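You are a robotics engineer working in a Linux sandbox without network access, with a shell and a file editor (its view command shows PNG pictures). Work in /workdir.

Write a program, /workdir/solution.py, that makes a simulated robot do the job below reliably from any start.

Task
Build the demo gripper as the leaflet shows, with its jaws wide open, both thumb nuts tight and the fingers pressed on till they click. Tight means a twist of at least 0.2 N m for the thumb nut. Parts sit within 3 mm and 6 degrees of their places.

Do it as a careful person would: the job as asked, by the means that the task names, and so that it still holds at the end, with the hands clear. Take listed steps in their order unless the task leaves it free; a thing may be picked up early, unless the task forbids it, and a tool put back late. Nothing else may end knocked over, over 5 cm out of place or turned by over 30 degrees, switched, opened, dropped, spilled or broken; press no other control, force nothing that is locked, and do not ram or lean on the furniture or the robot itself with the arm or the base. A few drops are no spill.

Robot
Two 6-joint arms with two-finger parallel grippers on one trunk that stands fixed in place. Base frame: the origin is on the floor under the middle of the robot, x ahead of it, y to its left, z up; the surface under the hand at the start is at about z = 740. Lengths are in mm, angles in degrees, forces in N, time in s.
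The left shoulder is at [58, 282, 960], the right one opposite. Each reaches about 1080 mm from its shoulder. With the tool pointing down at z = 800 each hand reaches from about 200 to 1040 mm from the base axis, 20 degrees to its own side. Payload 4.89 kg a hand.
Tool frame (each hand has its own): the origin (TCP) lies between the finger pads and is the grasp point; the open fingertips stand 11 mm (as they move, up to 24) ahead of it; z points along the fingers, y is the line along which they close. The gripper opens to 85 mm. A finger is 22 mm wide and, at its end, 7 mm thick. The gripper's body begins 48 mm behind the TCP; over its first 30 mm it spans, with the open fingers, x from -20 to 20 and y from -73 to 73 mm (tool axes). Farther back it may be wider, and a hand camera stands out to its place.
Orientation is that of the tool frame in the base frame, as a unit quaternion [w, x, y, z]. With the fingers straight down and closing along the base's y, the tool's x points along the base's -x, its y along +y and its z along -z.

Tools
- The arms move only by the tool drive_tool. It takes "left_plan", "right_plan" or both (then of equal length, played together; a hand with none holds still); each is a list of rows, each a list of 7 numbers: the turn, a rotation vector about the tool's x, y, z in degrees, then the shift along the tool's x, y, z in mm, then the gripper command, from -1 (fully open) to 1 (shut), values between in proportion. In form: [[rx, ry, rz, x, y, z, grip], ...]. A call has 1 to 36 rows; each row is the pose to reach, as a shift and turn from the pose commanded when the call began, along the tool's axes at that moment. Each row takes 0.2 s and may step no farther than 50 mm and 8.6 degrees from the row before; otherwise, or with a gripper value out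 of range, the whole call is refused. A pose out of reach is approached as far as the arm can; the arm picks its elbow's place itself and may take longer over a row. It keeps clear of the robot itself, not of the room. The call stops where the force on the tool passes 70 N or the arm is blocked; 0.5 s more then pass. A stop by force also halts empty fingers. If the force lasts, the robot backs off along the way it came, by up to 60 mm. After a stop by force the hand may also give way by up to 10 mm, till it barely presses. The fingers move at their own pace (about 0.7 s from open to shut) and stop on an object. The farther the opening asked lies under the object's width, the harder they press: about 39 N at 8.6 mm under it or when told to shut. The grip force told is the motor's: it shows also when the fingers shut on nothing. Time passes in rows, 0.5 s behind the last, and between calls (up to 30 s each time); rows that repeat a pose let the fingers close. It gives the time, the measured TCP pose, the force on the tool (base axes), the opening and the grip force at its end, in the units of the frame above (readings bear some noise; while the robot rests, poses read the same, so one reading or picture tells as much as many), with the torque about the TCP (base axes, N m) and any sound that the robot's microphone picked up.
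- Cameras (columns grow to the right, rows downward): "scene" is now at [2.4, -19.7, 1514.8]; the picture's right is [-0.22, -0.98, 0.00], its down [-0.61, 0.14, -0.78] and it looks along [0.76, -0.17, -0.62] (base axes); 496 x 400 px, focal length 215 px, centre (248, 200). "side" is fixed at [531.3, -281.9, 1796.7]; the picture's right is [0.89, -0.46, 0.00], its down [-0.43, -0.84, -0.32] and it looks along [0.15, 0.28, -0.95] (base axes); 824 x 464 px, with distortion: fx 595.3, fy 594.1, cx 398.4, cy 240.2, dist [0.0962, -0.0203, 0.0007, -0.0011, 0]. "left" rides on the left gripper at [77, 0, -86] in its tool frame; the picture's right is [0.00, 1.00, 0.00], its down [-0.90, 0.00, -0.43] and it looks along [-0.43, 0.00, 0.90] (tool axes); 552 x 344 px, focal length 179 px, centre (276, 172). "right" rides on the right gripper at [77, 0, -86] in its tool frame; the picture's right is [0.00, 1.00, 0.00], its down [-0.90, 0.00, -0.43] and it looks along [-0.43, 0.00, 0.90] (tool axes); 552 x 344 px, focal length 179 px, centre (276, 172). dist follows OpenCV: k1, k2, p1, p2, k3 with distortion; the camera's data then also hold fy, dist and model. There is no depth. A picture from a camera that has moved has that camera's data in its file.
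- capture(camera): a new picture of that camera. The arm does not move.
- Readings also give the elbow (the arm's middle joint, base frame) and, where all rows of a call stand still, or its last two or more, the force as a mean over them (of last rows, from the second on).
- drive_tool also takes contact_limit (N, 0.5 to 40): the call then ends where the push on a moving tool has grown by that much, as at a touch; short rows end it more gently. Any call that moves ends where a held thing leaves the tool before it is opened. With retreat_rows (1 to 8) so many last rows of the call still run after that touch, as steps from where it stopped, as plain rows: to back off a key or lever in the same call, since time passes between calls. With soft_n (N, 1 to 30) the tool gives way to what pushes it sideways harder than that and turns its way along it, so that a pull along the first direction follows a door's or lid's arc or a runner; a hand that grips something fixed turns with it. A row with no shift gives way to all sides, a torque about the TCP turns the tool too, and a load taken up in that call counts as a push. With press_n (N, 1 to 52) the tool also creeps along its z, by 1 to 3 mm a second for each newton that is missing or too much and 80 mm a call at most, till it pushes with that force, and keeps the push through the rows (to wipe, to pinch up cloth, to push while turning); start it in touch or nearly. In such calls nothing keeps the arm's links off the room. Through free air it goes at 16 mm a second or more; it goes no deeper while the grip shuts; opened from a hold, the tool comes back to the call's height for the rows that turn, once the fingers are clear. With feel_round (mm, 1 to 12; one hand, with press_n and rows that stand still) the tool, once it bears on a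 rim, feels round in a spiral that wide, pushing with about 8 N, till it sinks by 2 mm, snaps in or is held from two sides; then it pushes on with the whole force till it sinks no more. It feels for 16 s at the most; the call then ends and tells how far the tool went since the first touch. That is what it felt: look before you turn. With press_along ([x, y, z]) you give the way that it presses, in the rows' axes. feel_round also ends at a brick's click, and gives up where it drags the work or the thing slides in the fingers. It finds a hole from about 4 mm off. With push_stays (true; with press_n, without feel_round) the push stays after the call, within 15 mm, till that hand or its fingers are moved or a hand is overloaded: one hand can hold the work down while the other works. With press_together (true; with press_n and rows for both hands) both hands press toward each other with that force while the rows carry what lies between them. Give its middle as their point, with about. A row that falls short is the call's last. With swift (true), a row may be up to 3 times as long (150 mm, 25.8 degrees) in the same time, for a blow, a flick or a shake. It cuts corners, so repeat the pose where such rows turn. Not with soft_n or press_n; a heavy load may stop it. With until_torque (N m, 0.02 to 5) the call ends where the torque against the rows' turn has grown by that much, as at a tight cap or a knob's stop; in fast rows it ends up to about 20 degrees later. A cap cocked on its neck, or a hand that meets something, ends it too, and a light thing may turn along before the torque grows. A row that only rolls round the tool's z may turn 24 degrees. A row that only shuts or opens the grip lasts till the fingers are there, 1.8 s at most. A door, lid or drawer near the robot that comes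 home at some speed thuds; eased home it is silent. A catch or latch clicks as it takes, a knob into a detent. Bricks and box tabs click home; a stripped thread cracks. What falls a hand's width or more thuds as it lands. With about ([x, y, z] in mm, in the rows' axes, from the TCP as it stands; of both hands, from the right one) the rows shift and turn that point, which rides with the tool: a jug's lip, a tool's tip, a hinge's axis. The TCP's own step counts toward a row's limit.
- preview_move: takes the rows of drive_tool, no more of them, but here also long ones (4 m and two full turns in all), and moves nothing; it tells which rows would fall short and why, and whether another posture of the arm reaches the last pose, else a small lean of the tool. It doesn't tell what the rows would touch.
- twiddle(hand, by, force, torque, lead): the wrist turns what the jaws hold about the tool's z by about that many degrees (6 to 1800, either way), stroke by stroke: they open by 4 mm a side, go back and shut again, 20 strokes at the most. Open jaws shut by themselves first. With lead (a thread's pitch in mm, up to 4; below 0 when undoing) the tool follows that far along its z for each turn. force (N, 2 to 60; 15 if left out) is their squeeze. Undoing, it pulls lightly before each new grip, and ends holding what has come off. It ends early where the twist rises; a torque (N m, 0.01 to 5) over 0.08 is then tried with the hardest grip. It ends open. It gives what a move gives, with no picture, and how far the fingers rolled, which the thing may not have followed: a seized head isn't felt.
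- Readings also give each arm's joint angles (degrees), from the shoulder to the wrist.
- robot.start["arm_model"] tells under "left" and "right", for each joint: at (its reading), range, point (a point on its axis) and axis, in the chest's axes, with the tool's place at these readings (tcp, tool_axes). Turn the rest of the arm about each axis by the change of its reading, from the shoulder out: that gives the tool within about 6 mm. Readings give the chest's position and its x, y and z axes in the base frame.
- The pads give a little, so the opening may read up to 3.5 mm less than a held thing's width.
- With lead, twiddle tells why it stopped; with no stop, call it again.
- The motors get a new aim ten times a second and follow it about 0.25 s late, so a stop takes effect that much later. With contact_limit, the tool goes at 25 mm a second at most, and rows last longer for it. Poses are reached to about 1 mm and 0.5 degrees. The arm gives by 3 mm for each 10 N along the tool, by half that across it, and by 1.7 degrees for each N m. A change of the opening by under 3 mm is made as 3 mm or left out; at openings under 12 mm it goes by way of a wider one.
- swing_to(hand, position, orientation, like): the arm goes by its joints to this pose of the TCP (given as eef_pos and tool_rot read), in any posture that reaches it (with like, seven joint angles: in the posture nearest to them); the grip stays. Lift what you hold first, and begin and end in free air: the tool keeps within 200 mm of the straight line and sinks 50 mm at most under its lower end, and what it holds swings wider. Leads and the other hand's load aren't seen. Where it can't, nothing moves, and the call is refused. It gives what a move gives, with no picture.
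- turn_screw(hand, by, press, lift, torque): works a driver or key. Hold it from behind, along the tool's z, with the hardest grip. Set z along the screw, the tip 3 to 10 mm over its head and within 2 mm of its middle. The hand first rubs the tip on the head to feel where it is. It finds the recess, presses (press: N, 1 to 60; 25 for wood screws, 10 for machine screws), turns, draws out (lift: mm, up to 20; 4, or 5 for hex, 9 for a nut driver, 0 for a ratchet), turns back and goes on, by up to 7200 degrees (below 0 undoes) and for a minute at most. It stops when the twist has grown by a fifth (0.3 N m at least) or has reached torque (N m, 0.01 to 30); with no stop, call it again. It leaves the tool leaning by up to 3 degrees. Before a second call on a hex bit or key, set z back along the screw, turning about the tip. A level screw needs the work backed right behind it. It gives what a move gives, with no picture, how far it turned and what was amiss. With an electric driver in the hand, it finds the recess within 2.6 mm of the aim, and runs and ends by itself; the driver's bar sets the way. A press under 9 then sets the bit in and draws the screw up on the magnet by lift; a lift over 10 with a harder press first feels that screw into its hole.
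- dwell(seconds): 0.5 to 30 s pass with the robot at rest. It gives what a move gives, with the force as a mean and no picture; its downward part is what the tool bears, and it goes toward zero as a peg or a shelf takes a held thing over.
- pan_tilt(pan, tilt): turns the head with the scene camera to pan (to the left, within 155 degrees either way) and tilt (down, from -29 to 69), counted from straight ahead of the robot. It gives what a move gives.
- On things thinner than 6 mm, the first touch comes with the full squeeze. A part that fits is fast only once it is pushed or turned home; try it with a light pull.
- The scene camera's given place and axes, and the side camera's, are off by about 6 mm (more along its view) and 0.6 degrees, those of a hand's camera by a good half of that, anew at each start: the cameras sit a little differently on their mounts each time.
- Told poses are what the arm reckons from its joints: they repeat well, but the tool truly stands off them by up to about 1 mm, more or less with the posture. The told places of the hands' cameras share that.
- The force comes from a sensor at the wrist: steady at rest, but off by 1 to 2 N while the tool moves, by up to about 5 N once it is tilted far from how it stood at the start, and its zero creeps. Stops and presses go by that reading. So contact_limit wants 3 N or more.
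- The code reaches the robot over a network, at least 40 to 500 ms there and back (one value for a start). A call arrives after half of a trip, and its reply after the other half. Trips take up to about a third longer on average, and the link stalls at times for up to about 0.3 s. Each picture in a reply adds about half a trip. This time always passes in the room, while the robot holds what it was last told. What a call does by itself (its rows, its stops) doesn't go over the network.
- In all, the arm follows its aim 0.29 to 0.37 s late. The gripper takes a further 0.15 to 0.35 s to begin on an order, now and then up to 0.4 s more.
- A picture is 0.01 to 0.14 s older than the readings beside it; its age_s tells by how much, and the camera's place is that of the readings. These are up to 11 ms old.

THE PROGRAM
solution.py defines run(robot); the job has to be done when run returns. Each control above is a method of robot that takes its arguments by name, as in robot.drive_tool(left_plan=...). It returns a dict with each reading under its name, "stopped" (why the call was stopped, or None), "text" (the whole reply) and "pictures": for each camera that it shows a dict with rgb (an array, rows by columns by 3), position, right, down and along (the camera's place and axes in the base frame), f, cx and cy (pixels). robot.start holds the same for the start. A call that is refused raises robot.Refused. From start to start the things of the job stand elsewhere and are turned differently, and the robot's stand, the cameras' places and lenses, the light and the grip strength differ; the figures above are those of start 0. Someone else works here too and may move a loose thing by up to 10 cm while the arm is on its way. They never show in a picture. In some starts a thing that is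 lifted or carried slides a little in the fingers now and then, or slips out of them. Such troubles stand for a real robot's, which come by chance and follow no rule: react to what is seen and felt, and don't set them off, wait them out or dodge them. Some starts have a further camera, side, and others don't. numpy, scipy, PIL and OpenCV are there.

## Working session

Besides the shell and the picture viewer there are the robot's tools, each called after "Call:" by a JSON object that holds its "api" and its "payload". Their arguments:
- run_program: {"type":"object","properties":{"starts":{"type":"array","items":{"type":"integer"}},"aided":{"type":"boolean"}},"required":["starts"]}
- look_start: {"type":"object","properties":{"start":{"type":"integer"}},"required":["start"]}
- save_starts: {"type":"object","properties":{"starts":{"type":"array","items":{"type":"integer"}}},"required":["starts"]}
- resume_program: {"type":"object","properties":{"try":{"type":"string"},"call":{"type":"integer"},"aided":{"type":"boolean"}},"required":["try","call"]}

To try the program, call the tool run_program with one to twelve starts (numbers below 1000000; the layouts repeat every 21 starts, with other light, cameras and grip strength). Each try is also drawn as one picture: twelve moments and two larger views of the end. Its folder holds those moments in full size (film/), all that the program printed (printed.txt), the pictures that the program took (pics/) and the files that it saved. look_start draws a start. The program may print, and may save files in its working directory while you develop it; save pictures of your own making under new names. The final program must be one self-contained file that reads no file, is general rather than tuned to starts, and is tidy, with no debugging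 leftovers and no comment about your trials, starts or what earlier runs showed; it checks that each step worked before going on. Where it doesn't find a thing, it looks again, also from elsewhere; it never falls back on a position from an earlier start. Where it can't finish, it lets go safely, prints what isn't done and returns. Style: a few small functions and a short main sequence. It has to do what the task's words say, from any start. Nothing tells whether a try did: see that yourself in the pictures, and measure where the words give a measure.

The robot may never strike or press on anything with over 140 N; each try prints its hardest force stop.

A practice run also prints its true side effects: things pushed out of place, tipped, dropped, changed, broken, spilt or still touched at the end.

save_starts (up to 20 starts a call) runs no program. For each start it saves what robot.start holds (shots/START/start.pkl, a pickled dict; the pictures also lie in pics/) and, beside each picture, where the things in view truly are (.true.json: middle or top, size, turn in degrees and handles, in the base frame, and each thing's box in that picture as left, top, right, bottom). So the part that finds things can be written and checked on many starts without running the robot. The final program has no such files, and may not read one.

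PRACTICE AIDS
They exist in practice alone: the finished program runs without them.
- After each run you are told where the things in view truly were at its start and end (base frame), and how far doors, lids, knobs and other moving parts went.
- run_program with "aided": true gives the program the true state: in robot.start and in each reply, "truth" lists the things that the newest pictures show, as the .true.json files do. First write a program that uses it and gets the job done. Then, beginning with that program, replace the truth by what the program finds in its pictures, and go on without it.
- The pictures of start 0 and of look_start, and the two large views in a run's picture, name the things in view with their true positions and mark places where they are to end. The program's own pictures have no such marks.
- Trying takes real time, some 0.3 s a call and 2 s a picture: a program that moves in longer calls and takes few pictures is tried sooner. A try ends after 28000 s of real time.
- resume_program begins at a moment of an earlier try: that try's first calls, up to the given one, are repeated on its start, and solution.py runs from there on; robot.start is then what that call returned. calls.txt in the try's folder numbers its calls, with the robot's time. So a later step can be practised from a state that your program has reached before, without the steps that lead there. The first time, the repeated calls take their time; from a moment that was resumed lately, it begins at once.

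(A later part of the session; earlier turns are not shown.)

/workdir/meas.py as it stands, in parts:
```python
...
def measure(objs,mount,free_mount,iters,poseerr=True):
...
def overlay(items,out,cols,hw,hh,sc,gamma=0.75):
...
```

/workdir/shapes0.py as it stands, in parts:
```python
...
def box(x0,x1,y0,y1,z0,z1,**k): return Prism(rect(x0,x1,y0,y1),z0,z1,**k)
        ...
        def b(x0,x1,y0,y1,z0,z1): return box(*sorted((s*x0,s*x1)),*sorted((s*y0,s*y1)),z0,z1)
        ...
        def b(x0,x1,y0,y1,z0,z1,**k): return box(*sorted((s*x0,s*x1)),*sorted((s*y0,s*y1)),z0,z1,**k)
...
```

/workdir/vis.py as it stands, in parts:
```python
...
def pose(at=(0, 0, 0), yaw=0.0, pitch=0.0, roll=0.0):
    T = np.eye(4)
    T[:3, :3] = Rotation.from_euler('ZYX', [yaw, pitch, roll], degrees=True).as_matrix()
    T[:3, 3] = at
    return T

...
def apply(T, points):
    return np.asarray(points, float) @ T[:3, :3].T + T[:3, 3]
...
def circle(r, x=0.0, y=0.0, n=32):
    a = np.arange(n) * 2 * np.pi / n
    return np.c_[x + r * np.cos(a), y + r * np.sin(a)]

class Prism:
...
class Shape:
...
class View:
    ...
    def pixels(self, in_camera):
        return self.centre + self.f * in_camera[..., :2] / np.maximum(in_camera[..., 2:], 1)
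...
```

Call:
{"api": "run_program", "payload": {"starts": [0], "aided": true}}

```text
start 0: the program ran to its end; ended at 39 s after 43 calls; force stops 0; side effects: none; picture: runs/007_start0/film.png
truly, at the start (base frame, mm): gripper body middle [687.0, -35.0, 779.0], turned -111.0 degrees; flanged bush middle [933.0, -61.0, 746.0], turned 104.0 degrees; pinion gear middle [656.0, 256.0, 745.0], turned 140.0 degrees; jaw rack middle [652.0, 122.0, 759.0], turned -132.0 degrees; jaw rack middle [829.0, -32.0, 759.0], turned -114.0 degrees; gripper cover middle [802.0, 221.0, 750.0], turned -169.0 degrees; thumb nut middle [880.0, -184.0, 747.0], turned 82.0 degrees; gripper finger middle [827.0, -120.0, 771.0], turned 160.0 degrees; thumb nut middle [756.0, -340.0, 747.0], turned 36.0 degrees; gripper finger middle [875.0, 50.0, 771.0], turned 141.0 degrees
truly, at the end (base frame, mm): gripper body middle [687.0, -35.0, 779.0], turned -111.0 degrees; flanged bush middle [933.0, -61.0, 746.0], turned 104.0 degrees; pinion gear middle [656.0, 256.0, 745.0], turned 140.0 degrees; jaw rack middle [652.0, 122.0, 759.0], turned -132.0 degrees; jaw rack middle [829.0, -32.0, 759.0], turned -114.0 degrees; gripper cover middle [802.0, 221.0, 750.0], turned -169.0 degrees; thumb nut middle [880.0, -184.0, 747.0], turned 82.0 degrees; gripper finger middle [827.0, -120.0, 771.0], turned 160.0 degrees; thumb nut middle [756.0, -340.0, 747.0], turned 36.0 degrees; gripper finger middle [875.0, 50.0, 771.0], turned 141.0 degrees
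85 85.0 0.2 8.9
60 60.5 0.0 11.5
40 40.2 0.0 14.0
28 28.3 0.1 16.5
20 20.3 0.0 19.1
12 12.2 0.1 21.6
0 0.0 28.7 24.0
12 11.9 0.1 28.6
40 39.9 0.0 30.2
85 84.7 0.1 32.1
0.2 [0. 0. 0.]
0.2 [0. 0. 0.]
0.5 [ 0.   0.7 -0.1]
-0.5 [-0.3 -1.1  0.1]
1 [0.4 1.4 0.1]
-2 [-0.4 -1.7  0.1]
```

```bash
cd /workdir; cat > m4.py <<'E'
from meas import *
d=pickle.load(open('runs/007_start0/shots.pkl','rb'))
mL=pickle.load(open('mL3.pkl','rb'))[0]; mR=pickle.load(open('mR3.pkl','rb'))[0]
def pads(p):
    return [box(-p['hw'],p['hw'],p['c']+p['h'],p['c']+p['h']+p['t'],p['tip']-p['len'],p['tip']),box(-p['hw'],p['hw'],p['c']-p['h']-p['t'],p['c']-p['h'],p['tip']-p['len'],p['tip'])]
import meas
meas.fingermask=lambda uv: uv[:,0]<0
items=[]
for w in (85,60,40,28,20,12):
    v=View(d[f'own_{w}'][0],'left'); W=d[f'own_{w}'][4]
    tip=11+np.sqrt(57**2-(37.1-(85-W)/2)**2)-43.2
    o=dict(fn=pads,p=dict(hw=11,c=0,h=W/2,t=6.5,tip=tip,len=37.5),free=['h','tip','c'],T=v.tool,dof=[],views=[v])
    measure([o],mL,False,[4,3,2]); o['free']=['h','tip','c','hw','t','len']; measure([o],mL,False,[2,2,1.5,1.5])
    items.append((v,mL,[(Shape(pads(o['p'])),o['T'])]))
overlay([items[i] for i in (0,2,3,5)],'v/a.png',2,150,85,3,0.5)
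ims=[]
for k in ('a_28','a_85','b_12','b_40'):
    v=View(d[k][0],'right'); T=np.eye(4); T[:3,:3]=d[k][2]; T[:3,3]=d[k][1]
    im=cv2.resize((255*(v.rgb[...,::-1]/255)**0.6).astype(np.uint8),None,fx=2,fy=2,interpolation=cv2.INTER_CUBIC)
    C=inv(v.tool@mR)@T
    for a in range(-100,101,20):
        for z in range(-140,41,20):
            u=v.pixels(apply(C,[(a,0,z) if k[0]=='a' else (0,a,z)]))[0]*2+0.5
            cv2.circle(im,(int(u[0]),int(u[1])),2,(0,255,0) if a and z else (0,0,255),-1)
    ims.append(im[60:560,200:1000])
cv2.imwrite('v/b.png',np.vstack([np.hstack(ims[:2]),np.hstack(ims[2:])]))
E
python3 m4.py | grep -v median
```

```text
pads [699.93 119.59 960.93] -179.95 {'c': -0.01, 'h': 42.95, 'tip': 11.25}
pads [699.93 119.59 960.93] -179.95 {'hw': 10.77, 'c': -0.01, 'h': 42.9, 't': 6.52, 'tip': 10.81, 'len': 37.06}
pads [699.93 119.69 960.93] -179.95 {'c': -0.01, 'h': 30.4, 'tip': 19.21}
pads [699.93 119.69 960.93] -179.95 {'hw': 10.72, 'c': 0.01, 'h': 30.36, 't': 6.74, 'tip': 18.69, 'len': 36.97}
pads [699.93 119.69 960.93] -179.95 {'c': 0.02, 'h': 20.38, 'tip': 22.89}
pads [699.93 119.69 960.93] -179.95 {'hw': 10.64, 'c': 0.01, 'h': 20.34, 't': 6.74, 'tip': 22.0, 'len': 36.68}
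pads [699.93 119.68 960.93] -179.95 {'c': 0.03, 'h': 14.37, 'tip': 23.93}
pads [699.93 119.68 960.93] -179.95 {'hw': 10.65, 'c': 0.03, 'h': 14.34, 't': 6.7, 'tip': 22.2, 'len': 35.59}
pads [699.93 119.69 960.93] -179.95 {'c': 0.03, 'h': 10.34, 'tip': 24.39}
pads [699.93 119.69 960.93] -179.95 {'hw': 10.71, 'c': 0.03, 'h': 10.33, 't': 6.65, 'tip': 23.3, 'len': 36.3}
pads [699.93 119.69 960.93] -179.95 {'c': 0.03, 'h': 6.36, 'tip': 24.56}
pads [699.93 119.69 960.93] -179.95 {'hw': 10.83, 'c': 0.03, 'h': 6.37, 't': 6.53, 'tip': 23.48, 'len': 36.34}
```

View /workdir/v/a.png

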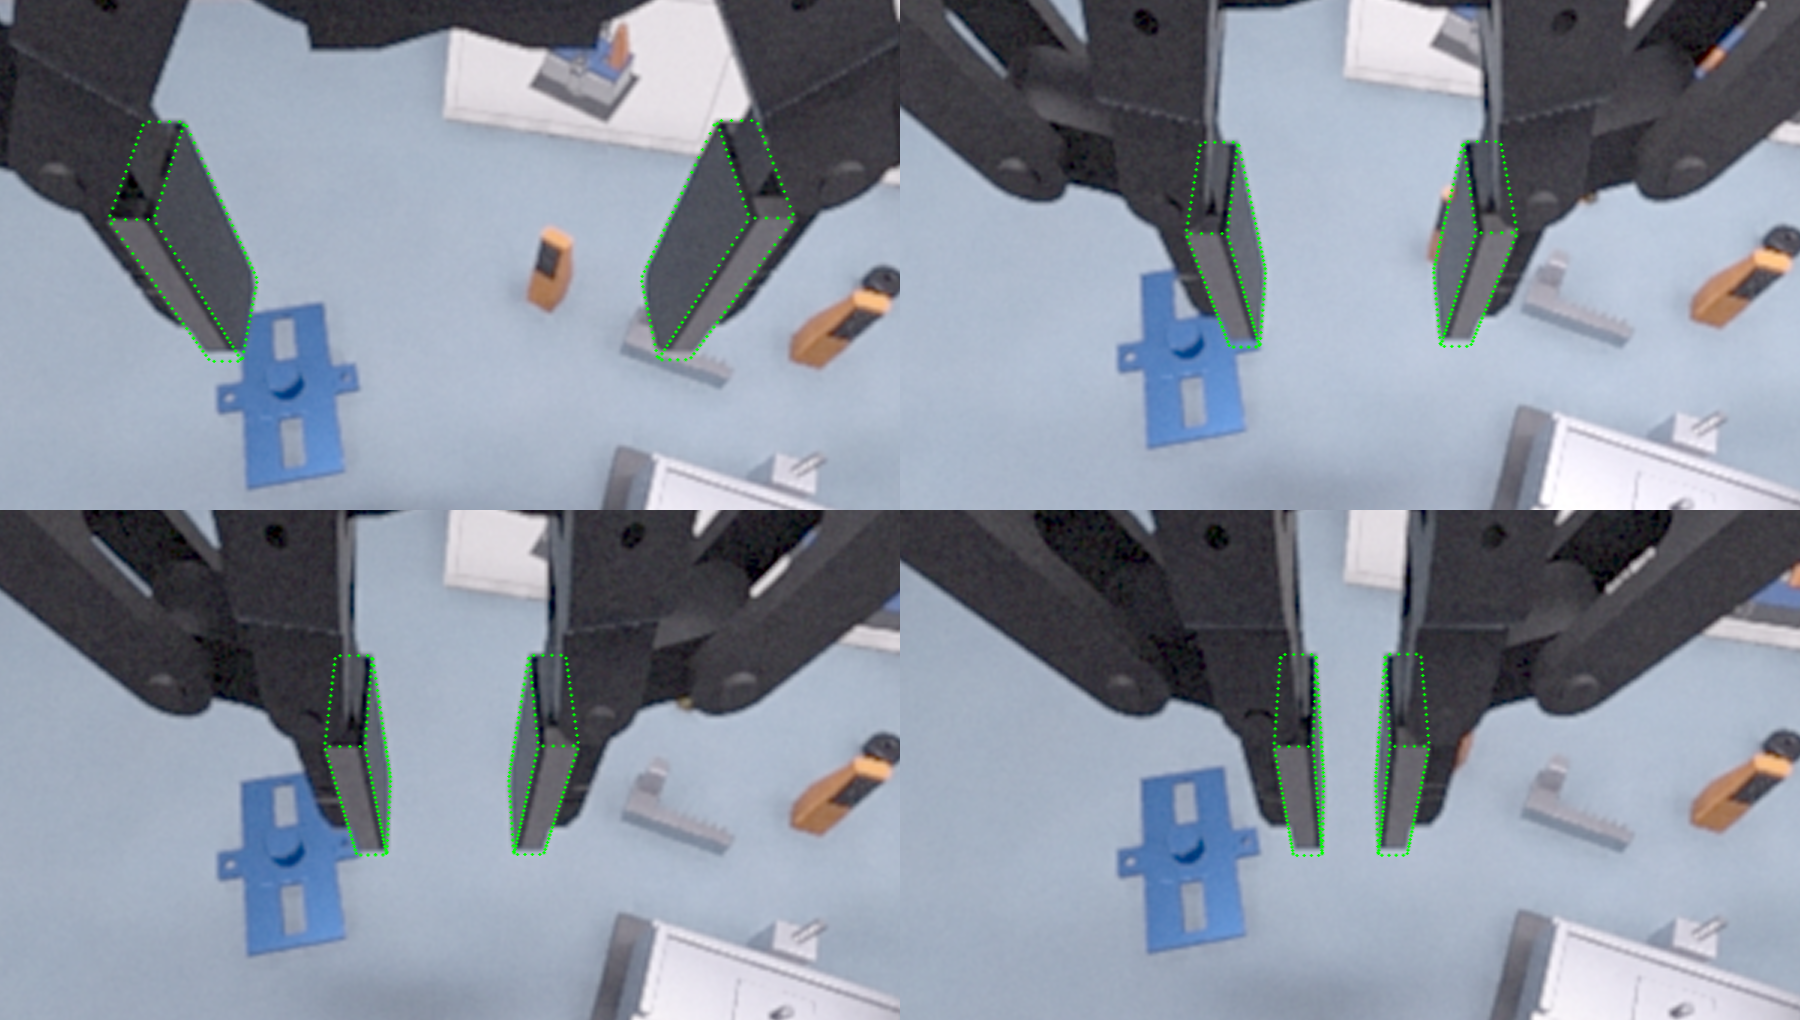

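View /workdir/v/b.png

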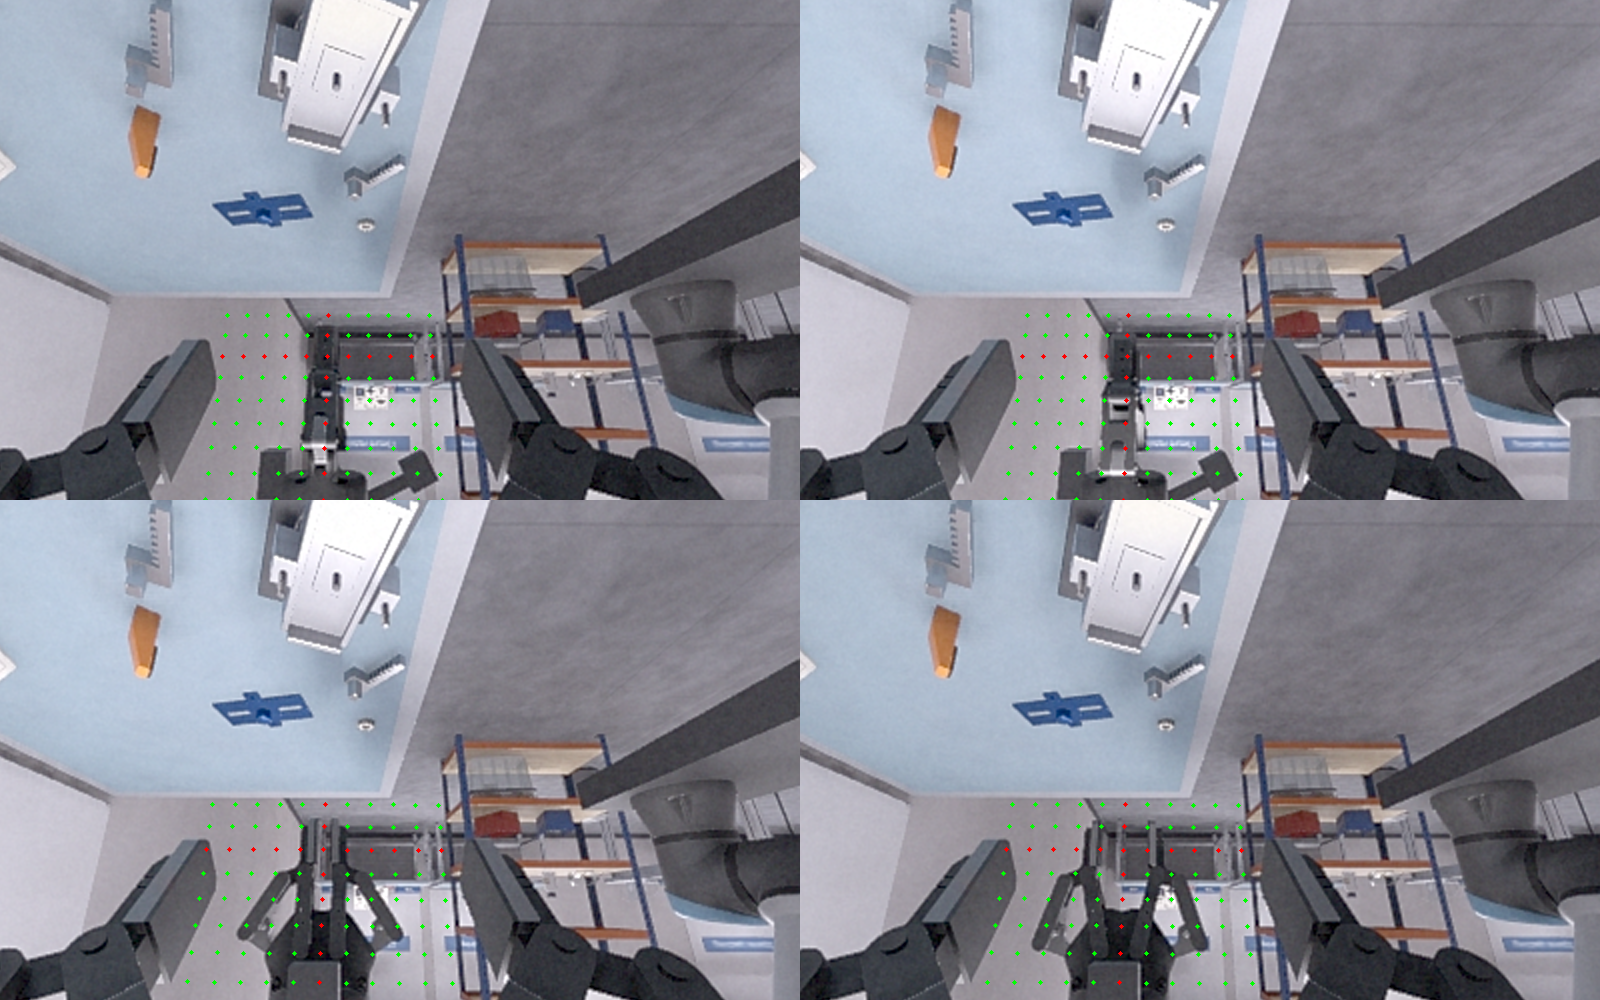

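```bash
cd /workdir; cat > m5.py <<'E'
from meas import *
import meas
d=pickle.load(open('runs/007_start0/shots.pkl','rb'))
mL=pickle.load(open('mL3.pkl','rb'))[0]
def put(p,T):
    p.corners=apply(T,p.corners); p.normals=p.normals@T[:3,:3].T; p.offsets=p.offsets+p.normals@T[:3,3]
    p.edges=[apply(T,p.edges[0]),apply(T,p.edges[1]),p.edges[2]@T[:3,:3].T,p.edges[3]@T[:3,:3].T]; return p
def pads(p):
    a,t,c,c2=p['hw'],p['tip'],p['cx'],p['cz']
    o=np.array([(-a,t-p['len']),(a,t-p['len']),(a,t-c2),(a-c,t),(c-a,t),(-a,t-c2)])
    return [put(Prism(o,p['h'],p['h']+p['t']),pose(roll=90)),put(Prism(o,-p['h']-p['t'],-p['h']),pose(roll=90))]
meas.fingermask=lambda uv: uv[:,0]<0
items=[]
for w in (85,60,40,28,20,12):
    v=View(d[f'own_{w}'][0],'left'); W=d[f'own_{w}'][4]
    tip=11+np.sqrt(57**2-(37.1-(85-W)/2)**2)-43.2
    o=dict(fn=pads,p=dict(hw=11,h=W/2+0.3,t=6.5,tip=tip,len=37.5,cx=3,cz=3),free=['h','tip'],T=v.tool,dof=[],views=[v])
    measure([o],mL,False,[4,3,2]); o['free']=['h','tip','hw','t','len','cx','cz']; measure([o],mL,False,[2,2,1.5,1.5]); print(W,round(tip,2))
    items.append((v,mL,[(Shape(pads(o['p'])),o['T'])]))
overlay([items[i] for i in (0,3)],'v/a.png',1,130,50,6,0.5)
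E
python3 m5.py | grep -v median
```

```text
pads [699.93 119.59 960.93] -179.95 {'h': 42.94, 'tip': 11.22}
pads [699.93 119.59 960.93] -179.95 {'hw': 10.77, 'h': 42.89, 't': 6.68, 'tip': 10.93, 'len': 37.21, 'cx': 3.44, 'cz': 3.4}
85.0 11.07
pads [699.93 119.69 960.93] -179.95 {'h': 30.38, 'tip': 19.13}
pads [699.93 119.69 960.93] -179.95 {'hw': 10.72, 'h': 30.36, 't': 6.75, 'tip': 18.72, 'len': 37.0, 'cx': 3.32, 'cz': 3.11}
60.5 19.1
pads [699.93 119.69 960.93] -179.95 {'h': 20.37, 'tip': 22.75}
pads [699.93 119.69 960.93] -179.95 {'hw': 10.65, 'h': 20.34, 't': 6.75, 'tip': 22.14, 'len': 36.83, 'cx': 3.59, 'cz': 2.98}
40.2 22.87
pads [699.93 119.68 960.93] -179.95 {'h': 14.37, 'tip': 23.84}
pads [699.93 119.68 960.93] -179.95 {'hw': 10.73, 'h': 14.35, 't': 6.67, 'tip': 22.98, 'len': 36.4, 'cx': 3.87, 'cz': 2.62}
28.3 24.12
pads [699.93 119.69 960.93] -179.95 {'h': 10.34, 'tip': 24.23}
pads [699.93 119.69 960.93] -179.95 {'hw': 10.72, 'h': 10.32, 't': 6.65, 'tip': 23.38, 'len': 36.38, 'cx': 4.06, 'cz': 2.64}
20.3 24.6
pads [699.93 119.69 960.93] -179.95 {'h': 6.37, 'tip': 24.47}
pads [699.93 119.69 960.93] -179.95 {'hw': 10.84, 'h': 6.37, 't': 6.55, 'tip': 23.35, 'len': 36.21, 'cx': 3.58, 'cz': 2.69}
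12.2 24.8
```

View /workdir/v/a.png

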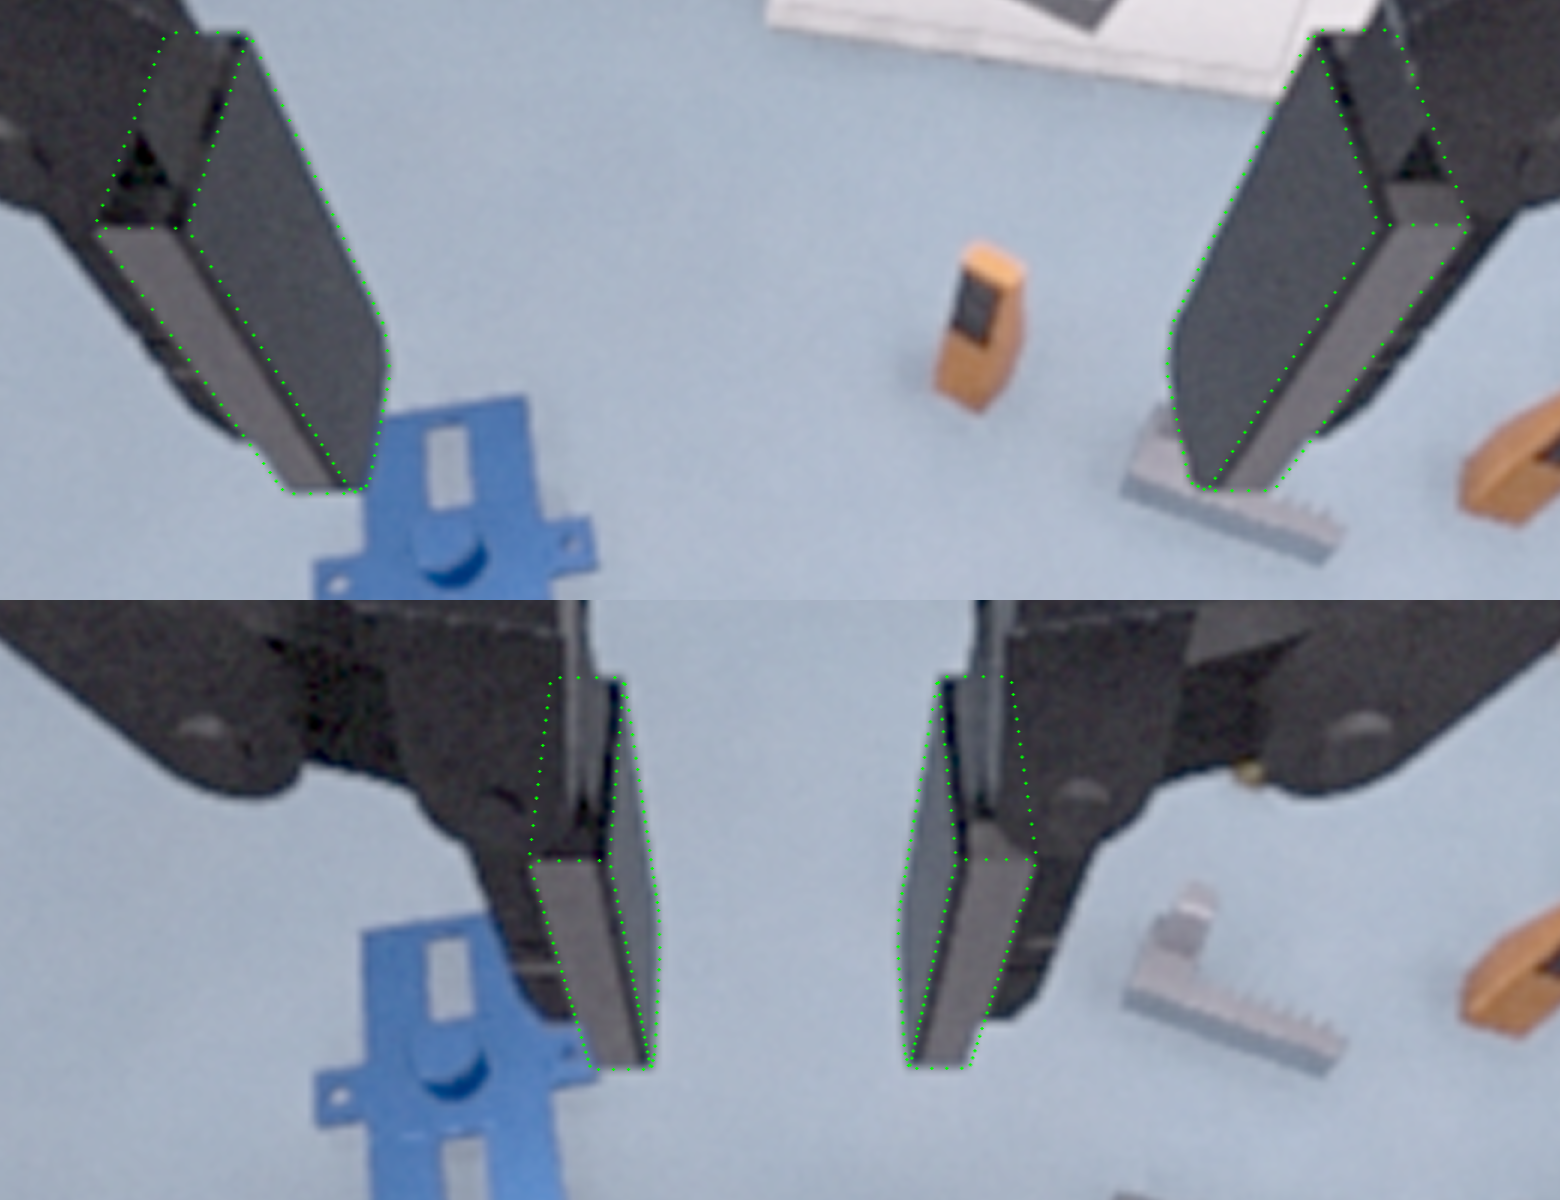

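```bash
mkdir -p /workdir/src; cd /workdir/src; cat > a_geo.py <<'E'
"""Builds the demo gripper: bush, pinion, two racks, cover, two thumb nuts, two fingers.

Every part has a small solid model whose edges are fitted to the pictures of the
hand cameras. Poses are 4x4 matrices; lengths are in mm and angles in degrees.
"""
import cv2
import numpy as np
from scipy.spatial.transform import Rotation

TABLE = 740.0
inv = np.linalg.inv


# ---------------------------------------------------------------- geometry

def unit(v):
    v = np.asarray(v, float)
    return v / np.maximum(np.linalg.norm(v, axis=-1, keepdims=True), 1e-12)


def wrap(angle, period=360.0):
    return (angle + period / 2) % period - period / 2


def nudge(d):
    """The pose given by a shift d[:3] and a rotation vector d[3:]."""
    T = np.eye(4)
    T[:3, :3] = cv2.Rodrigues(np.radians(np.asarray(d[3:], float)))[0]
    T[:3, 3] = d[:3]
    return T


def pose(at=(0, 0, 0), yaw=0.0, pitch=0.0, roll=0.0):
    return nudge([*at, 0, 0, yaw]) @ nudge([0, 0, 0, 0, pitch, 0]) @ nudge([0, 0, 0, roll, 0, 0])


def shift(x=0.0, y=0.0, z=0.0):
    T = np.eye(4)
    T[:3, 3] = x, y, z
    return T


def turn_of(T):
    return Rotation.from_matrix(T[:3, :3]).as_rotvec(degrees=True)


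def yaw_of(T):
    return np.degrees(np.arctan2(T[1, 0] - T[0, 1], T[0, 0] + T[1, 1]))


def tilt_of(T):
    return np.degrees(np.arccos(np.clip(T[2, 2], -1, 1)))


def apply(T, points):
    return np.asarray(points, float) @ T[:3, :3].T + T[:3, 3]


def apart(A, B):
    """Distance of two poses along the table."""
    return np.linalg.norm(A[:2, 3] - B[:2, 3])


DOWN = pose(pitch=180)
MOUNT = pose((76.7, 0, -86.3), yaw=90, roll=-25.5)


class Prism:
    """A convex solid, or the rim of a hole, between two outlines.

    edges names what is looked for in pictures: the lower rim, the upper rim, the sides.
    """

    def __init__(self, low, z0, z1, high=None, edges='lus', hole=False, frame=np.eye(4)):
        n = len(low)
        a = apply(frame, np.c_[low, np.full(n, z0)])
        b = apply(frame, np.c_[low if high is None else high, np.full(n, z1)])
        a2, b2 = np.roll(a, -1, 0), np.roll(b, -1, 0)
        sides, flat = unit(np.cross(b2 - a, b - a2)), np.zeros((n, 3))
        self.normals = np.vstack([sides, -frame[:3, 2], frame[:3, 2]])
        self.offsets = (self.normals * np.vstack([a, a[0], b[0]])).sum(1)
        self.corners, self.hole = np.vstack([a, b]), hole
        rims = {'l': (a, a2, flat, flat), 'u': (b, b2, flat, flat),
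                's': (a, b, sides, np.roll(sides, 1, 0)) if n > 12 else (a, b, flat, flat)}
        self.edges = [rims[k] for k in edges]

    def holds(self, points):
        return (points @ self.normals.T < self.offsets).all(-1)

    def hides(self, points, eye):
        h0 = points @ self.normals.T - self.offsets + 0.12
        h1 = eye @ self.normals.T - self.offsets + 0.12
        t = h0 / np.where(h0 == h1, 1e-9, h0 - h1)
        enter = np.where(h0 > 0, np.where(h1 > 0, 2, t), 0).max(1)
        return enter < np.where((h0 <= 0) & (h1 > 0), t, 1).min(1)


def box(x0, x1, y0, y1, z0, z1, **options):
    return Prism([(x0, y0), (x1, y0), (x1, y1), (x0, y1)], z0, z1, **options)


def disc(r, z0, z1, y=0.0, **options):
    a = np.radians(np.arange(0, 360, 15))
    return Prism(np.c_[r * np.cos(a), y + r * np.sin(a)], z0, z1, **options)


class Shape:
    """A union of prisms, with sample points along its edges."""

    def __init__(self, prisms, step=1.5):
        self.solids = [p for p in prisms if not p.hole]
        self.corners = np.vstack([p.corners for p in self.solids])
        self.middle = (self.corners.min(0) + self.corners.max(0)) / 2
        self.radius = np.linalg.norm(self.corners - self.middle, axis=1).max()
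        samples = [self.sample(p, *rim, step) for p in prisms for rim in p.edges]
        if samples:
            self.points, self.along, self.face1, self.face2 = map(np.vstack, zip(*samples))

    def sample(self, prism, a, b, face1, face2, step):
        """Points along the edges a-b, without those on seams or inside the union."""
        count = np.maximum(1, np.round(np.linalg.norm(b - a, axis=1) / step)).astype(int)
        k = np.repeat(np.arange(len(a)), count)
        t = np.concatenate([(np.arange(c) + 0.5) / c for c in count])
        points, along = a[k] + (b - a)[k] * t[:, None], unit(b - a)[k]
        u = unit(np.cross(along, (0.31, 0.53, 0.79)))
        angle = np.radians(np.arange(0, 360, 10))[:, None, None]
        ring = points + 0.2 * (np.cos(angle) * u + np.sin(angle) * np.cross(along, u))
        full = np.any([s.holds(ring) for s in self.solids], 0).mean(0)
        keep = prism.hole | (full < prism.holds(ring).mean(0) + 0.02) | ((abs(full - 0.5) > 0.04) & (full < 0.9))
        return points[keep], along[keep], face1[k][keep], face2[k][keep]

    def hides(self, points, eye):
        hidden = np.zeros(len(points), bool)
        rays = unit(points - eye)
        near = np.linalg.norm(np.cross(rays, self.middle - eye), axis=1) < self.radius
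        if near.any():
            hidden[near] = np.any([s.hides(points[near], eye) for s in self.solids], 0)
        return hidden

    def seen_from(self, eye):
        to = eye - self.points
        i = np.flatnonzero((self.face1 * to).sum(1) * (self.face2 * to).sum(1) <= 0)
        return i[~self.hides(self.points[i], eye)]


# ---------------------------------------------------------------- the parts

def body_shape():
    prisms = [box(-75, 75, -50, 50, 0, 8), box(-63.6, 63.6, -28.7, 28.7, 18, 45),
              box(-18.4, 18.4, -14.5, 14.5, 45, 47, edges='u'), disc(3, 47, 58.3)]
    for half in pose(), pose(yaw=180):
        prisms += [box(-63.6, 63.6, 23.3, 28.7, 45, 50.1, frame=half),
                   box(58.6, 63.6, -23.3, 23.3, 45, 59.5, frame=half),
                   box(-9.6, 9.6, 29.1, 44.5, 27, 59.7, frame=half),
                   disc(2.95, 59.7, 78.2, 37.1, frame=half)]
    return Shape(prisms, 2)


def bush_shape():
    return Shape([disc(9, 0, 1.8, edges='u'), disc(5.95, 1.8, 11.2),
                  disc(3.2, 0, 12, edges='u', hole=True)])


def pinion_shape():
    tooth = [(9.4, -1.6), (14, -0.55), (14, 0.55), (9.4, 1.6)]
    return Shape([disc(9.8, 0, 9.6, edges='u'), disc(6.25, 0, 9.6, edges='u', hole=True)]
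                 + [Prism(tooth, 0, 9.2, edges='u', frame=pose(yaw=30 * i)) for i in range(12)])


def rack_shape():
    post = np.array([(-6, -6), (6, -6), (6, 3), (3, 6), (-6, 6)])
    tooth = [(-2.4, -14.5), (2.4, -14.5), (0.73, -10), (-0.73, -10)]
    return Shape([box(-8.85, 59.05, -22.75, -14.5, 0, 14.9), box(-8.85, 8.9, -14.5, 8.85, 0, 14.9),
                  Prism(post, 14.9, 35.3, edges='ls'), Prism(post, 35.3, 37, post * 0.82, edges='lu')]
                 + [Prism(tooth, 0, 14.9, edges='u', frame=shift(14.45 + 2 * np.pi * i)) for i in range(7)])


def cover_shape():
    prisms = [box(-64, 64, -28.9, 28.9, 0, 4.8), disc(9.8, 4.8, 19.8)]
    for half in pose(), pose(yaw=180):
        prisms += [box(-9.85, 9.85, 28.9, 45, 0, 4.8, frame=half),
                   box(22, 56.25, -6.75, 6.75, 0, 4.8, edges='u', hole=True, frame=half),
                   disc(3.4, 0, 4.8, 37.1, edges='u', hole=True, frame=half)]
    return Shape(prisms, 2)


def nut_shape():
    return Shape([disc(12.5, 5, 15), disc(7, 0, 5, edges=''), disc(3.45, 0, 15, edges='u', hole=True)])


def finger_shape():
    def outline(x0, x1, y, c=1.55):
        return [(x0 + c, -y), (x1 - c, -y), (x1, c - y), (x1, y - c), (x1 - c, y), (x0 + c, y), (x0, y - c), (x0, c - y)]
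    foot = outline(-11, 11, 11)
    return Shape([Prism(foot, 0, 24, edges='ls'), Prism(foot, 24, 62, outline(2, 11.1, 9)),
                  box(10, 13.9, -7.7, 7.7, 34.4, 60.4)])


def fingertip(width):
    """How far the robot's fingertips stand ahead of the TCP at this opening."""
    return 11 + 0.97 * (np.sqrt(57 ** 2 - (width / 2 - 5.4) ** 2) - 43.2)


def jaws_shape(width, edges=''):
    """The robot's own finger pads and the links behind them, in the tool frame."""
    tip, y = fingertip(width), width / 2 + 0.4
    pad = [(-10.8, tip - 37.3), (10.8, tip - 37.3), (10.8, tip - 3.4), (7.4, tip), (-7.4, tip), (-10.8, tip - 3.4)]
    prisms = []
    for half in pose(), pose(yaw=180):
        prisms += [Prism(pad, y, y + 6.6, edges=edges, frame=half @ pose(roll=90)),
                   box(-8, 8, y + 6.7, y + 13, tip - 37, tip - 2, edges='', frame=half),
                   box(-20, 20, y + 1, 75, -90, tip - 52, edges='', frame=half),
                   box(-14, 14, y + 6.7, y + 36, tip - 52, tip - 36, edges='', frame=half)]
    return Shape(prisms + [box(-40, 40, -45, 45, -120, -68, edges='')])
E
cat > b_vis.py <<'E'


# ---------------------------------------------------------------- fitting models to pictures

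class View:
    """A picture of a hand camera, with the tool's pose and what the hand hides."""

    def __init__(self, picture, hand):
        told = shift(*picture['position'])
        told[:3, :3] = Rotation.from_matrix(np.c_[picture['right'], picture['down'], picture['along']]).as_matrix()
        self.hand, self.tool, self.width = hand, told @ inv(MOUNT), hand.width
        self.jaws = jaws_shape(hand.width)
        self.f, self.centre = picture['f'], np.array([picture['cx'], picture['cy']]) - 0.5
        self.rgb = np.asarray(picture['rgb'], np.float32)
        self.size = np.array(self.rgb.shape[1::-1])
        soft = cv2.GaussianBlur(self.rgb, (0, 0), 0.6)
        self.slopes = [cv2.Scharr(soft, -1, *d, scale=1 / 32) for d in ((1, 0), (0, 1))]
        self.level = cv2.GaussianBlur(self.rgb.mean(2), (0, 0), 3) + 25

    @property
    def camera(self):
        return self.tool @ self.hand.mount

    def pixels(self, in_camera):
        return self.centre + self.f * in_camera[..., :2] / np.maximum(in_camera[..., 2:], 1)

    def inside(self, uv, margin=3):
        return ((uv > margin) & (uv < self.size - 1 - margin)).all(-1)

    @staticmethod
    def sample(image, uv, how=cv2.INTER_LINEAR):
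        return cv2.remap(image, uv.astype(np.float32), None, how, borderMode=cv2.BORDER_REPLICATE)

    def outline(self, shape, C, screens=()):
        """The visible edge points of a shape at C (camera frame), their pixels and normals."""
        i = shape.seen_from(inv(C)[:3, 3])
        points = apply(C, shape.points[i])
        uv = self.pixels(points)
        along = self.pixels(points + 0.1 * shape.along[i] @ C[:3, :3].T) - uv
        keep = self.inside(uv) & (np.linalg.norm(along, axis=1) > 2 / np.maximum(points[:, 2], 1))
        for screen, T in screens:
            S = inv(T) @ self.camera
            keep[keep] = ~screen.hides(apply(S, points[keep]), S[:3, 3])
        return shape.points[i][keep], uv[keep], unit(along[keep])[:, ::-1] * (1, -1)

    def edge_near(self, uv, normal, reach):
        """How far along each normal the likeliest edge lies, and how clear it is (0 to 1)."""
        if not len(uv):
            return np.zeros(0), np.zeros(0)
        s = np.arange(-reach - 0.5, reach + 0.51, 0.5)
        n = normal[:, None]
        line = uv[:, None] + s[:, None] * n
        g = sum(self.sample(slope, line + k * n[..., ::-1] * (1, -1), cv2.INTER_CUBIC) * n[..., axis, None]
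                for axis, slope in enumerate(self.slopes) for k in (-0.8, 0, 0.8)) / 3
        g = np.sqrt((g ** 2).mean(2)) / self.sample(self.level, uv[:, None])
        peak = (g[:, 1:-1] >= g[:, :-2]) & (g[:, 1:-1] > g[:, 2:])
        worth = peak * np.sqrt(g[:, 1:-1]) * np.exp(-(s[1:-1] / reach) ** 2)
        i, j = np.arange(len(uv)), worth.argmax(1) + 1
        a, b, c = g[i, j - 1], g[i, j], g[i, j + 1]
        clear = peak.any(1) * np.clip((b - 0.012) / 0.04, 0, 1)
        return np.where(clear > 0, s[j] + 0.25 * (a - c) / np.minimum(a - 2 * b + c, -1e-9), 0), clear


def align(scene, spread, reaches):
    """Finds the numbers x that lay the models on the pictures' edges.

    scene(x) lists (view, shape, pose in the camera frame, screens); spread tells how
    far each number is likely to be from zero. Returns x and the share of edges met.
    """
    spread = np.asarray(spread, float)
    free = np.flatnonzero(spread)
    x, score = np.zeros(len(spread)), 0.0
    for reach in reaches:
        marks = []
        for view, shape, C, screens in scene(x):
            points, uv, normal = view.outline(shape, C, screens)
            offset, clear = view.edge_near(uv, normal, reach)
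            marks.append((points, uv + offset[:, None] * normal, normal, clear))
        clear = np.concatenate([m[3] for m in marks])
        if len(clear) < 8:
            return x, 0.0

        def errors(x):
            return np.concatenate([((view.pixels(apply(C, points)) - found) * normal).sum(1)
                                   for (view, _, C, _), (points, found, normal, _) in zip(scene(x), marks)])
        e = r = errors(x)
        J = np.stack([(errors(x + 0.01 * np.eye(len(x))[k]) - e) / 0.01 for k in free], 1)
        prior = spread[free] ** -2
        for _ in range(6):
            w = clear / (1 + (r / (0.3 * reach)) ** 2)
            step = -np.linalg.solve(J.T @ (J * w[:, None]) + np.diag(prior), J.T @ (w * e) + prior * x[free])
            r = e + J @ step
        x[free] += step
        score = np.mean(clear * np.exp(-(r / 0.8) ** 2))
    return x, score


def fit(view, shape, T, spread, reaches=(4, 2.5, 1.5, 1.5), screens=(), axes=np.eye(4)):
    """Refines the pose T of a shape; spread holds shifts and turns along the given axes."""
    pivot = axes.copy()
    pivot[:3, 3] = T[:3, 3]
    before, after = inv(view.camera) @ pivot, inv(pivot) @ T
    screens = [(view.jaws, view.tool), *screens]
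    x, score = align(lambda x: [(view, shape, before @ nudge(x) @ after, screens)], spread, reaches)
    return pivot @ nudge(x) @ after, score


def calibrate(hand, views, shape=None, T=np.eye(4)):
    """Fits the camera's mount to the hand's own pads and to a shape seen from several sides."""
    pads = jaws_shape(views[0].width, 'lus')
    start = hand.mount

    def scene(x):
        mount = inv(start @ nudge(x[:6]))
        return [(view, pads, mount, ()) for view in views[:2]] + [
            (view, shape, mount @ inv(view.tool) @ T @ nudge(x[6:]), [(view.jaws, view.tool)])
            for view in views if shape]
    if shape:
        x, score = align(scene, [1, 1, 1, 0.3, 0.3, 0.3, 3, 3, 2, 0.1, 0.1, 2], (4, 3, 2, 1.5, 1.5))
    else:
        x, score = align(scene, [5, 5, 5, 0.2, 0.2, 0.2] + [0] * 6, (16, 12, 8, 5, 3, 2, 1.5))
    hand.mount = start @ nudge(x[:6])
    return T @ nudge(x[6:]), score
E
cd ..; cat > t1.py <<'E'
exec(open('src/a_geo.py').read()+open('src/b_vis.py').read())
import pickle,time
np.set_printoptions(precision=2,suppress=True,linewidth=160)
class H:
    def __init__(s): s.mount=MOUNT.copy(); s.width=85
for s in range(24):
    o=pickle.load(open(f'shots/{s}/start.pkl','rb')); out=''
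    for side in('left','right'):
        h=H(); v=View(o['pictures'][side],h); t=time.time(); _,sc=calibrate(h,[v])
        out+=f"{h.mount[:3,3]-MOUNT[:3,3]} {turn_of(inv(MOUNT)@h.mount)} {sc:.2f} | "
    print(s,out,round(time.time()-t,2))
E
python3 t1.py
```

```text
0 [-5.04  0.76  3.3 ] [0.04 0.03 0.12] 0.82 | [-0.21  4.84 -2.39] [0.   0.   0.07] 0.82 |  0.05
1 [ 7.36  1.45 -3.09] [0.03 0.05 0.  ] 0.82 | [-1.96 -2.29 -0.52] [-0.    0.01  0.12] 0.39 |  0.05
2 [ 0.31 -1.81  1.19] [-0.01 -0.07 -0.11] 0.74 | [-3.59  1.42  3.82] [ 0.04 -0.03  0.03] 0.46 |  0.05
3 [ 2.53  3.08 -5.69] [-0.01  0.01  0.09] 0.81 | [ 1.24  4.07 -3.06] [-0.02 -0.02 -0.08] 0.77 |  0.05
4 [ 5.67  3.35 -4.11] [-0.01  0.1   0.08] 0.42 | [-1.43  0.32 -0.66] [-0.03  0.03  0.1 ] 0.70 |  0.05
5 [ 4.39 -3.04  1.55] [ 0.04 -0.03  0.04] 0.81 | [ 2.24 -2.85 -4.5 ] [ 0.07 -0.06 -0.1 ] 0.71 |  0.05
6 [ 4.4  -0.77 -7.44] [ 0.   -0.01  0.15] 0.79 | [0.69 0.67 2.29] [0.03 0.04 0.16] 0.77 |  0.05
7 [0.28 0.24 6.07] [ 0.02 -0.02 -0.12] 0.84 | [-3.11 -0.27  0.84] [ 0.05  0.04 -0.04] 0.66 |  0.03
8 [ 2.92 -5.67 -2.17] [ 0.   -0.1   0.06] 0.41 | [ 3.7  -1.31  2.33] [ 0.01 -0.04 -0.04] 0.76 |  0.03
9 [2.94 1.04 3.59] [0.03 0.03 0.08] 0.82 | [ 0.54  1.99 -2.98] [0.03 0.12 0.22] 0.74 |  0.03
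10 [-0.89 -0.83  1.45] [-0.05  0.06 -0.01] 0.40 | [ 4.93 -2.18 -4.33] [-0.01 -0.11 -0.17] 0.65 |  0.04
11 [-0.07 -0.24 -4.65] [0.   0.02 0.01] 0.72 | [ 3.75  0.06 -7.5 ] [-0.   -0.   -0.01] 0.64 |  0.05
12 [ 2.26  0.76 -0.01] [-0.01 -0.07 -0.1 ] 0.81 | [-1.73  3.51  0.92] [ 0.06 -0.14 -0.28] 0.76 |  0.03
13 [ 5.18 -0.16 -4.5 ] [ 0.   -0.07 -0.18] 0.67 | [-2.84  0.28 -2.27] [ 0.06  0.02 -0.1 ] 0.64 |  0.05
14 [ 5.78 -4.04 -6.08] [ 0.05  0.02 -0.06] 0.77 | [-2.3   0.52  4.06] [ 0.04 -0.    0.04] 0.42 |  0.05
15 [-0.38  4.65  4.23] [0.03 0.06 0.11] 0.84 | [ 2.02 -2.15 -5.56] [ 0.03 -0.06  0.04] 0.66 |  0.04
16 [-2.88  2.71 -0.37] [ 0.02  0.   -0.03] 0.81 | [ 3.22  0.31 -0.87] [0.   0.06 0.06] 0.73 |  0.05
17 [ 1.77  3.62 -3.6 ] [ 0.03  0.02 -0.06] 0.81 | [0.2  2.99 2.26] [0.06 0.02 0.01] 0.73 |  0.04
18 [-0.78 -1.25  0.68] [ 0.04 -0.03  0.02] 0.81 | [ 2.48 -2.89 -3.62] [ 0.01 -0.08 -0.03] 0.40 |  0.05
19 [-0.9  -2.2   6.28] [ 0.06  0.03 -0.07] 0.68 | [-0.56 -3.09 -6.16] [ 0.    0.06 -0.01] 0.64 |  0.04
20 [0.7  1.35 1.79] [0.02 0.03 0.15] 0.73 | [-4.68  2.97  2.69] [-0.01  0.07  0.18] 0.74 |  0.03
21 [ 4.62  1.76 -7.06] [0.02 0.05 0.15] 0.79 | [-3.32  0.11  4.09] [-0.01  0.06  0.04] 0.76 |  0.03
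22 [-3.83  4.15 -1.59] [0.01 0.1  0.25] 0.81 | [-3.73  0.47 -2.73] [ 0.01  0.01 -0.14] 0.69 |  0.04
23 [-0.62  1.09  3.23] [-0.    0.   -0.05] 0.33 | [1.45 1.44 2.07] [0.05 0.04 0.05] 0.77 |  0.03
```

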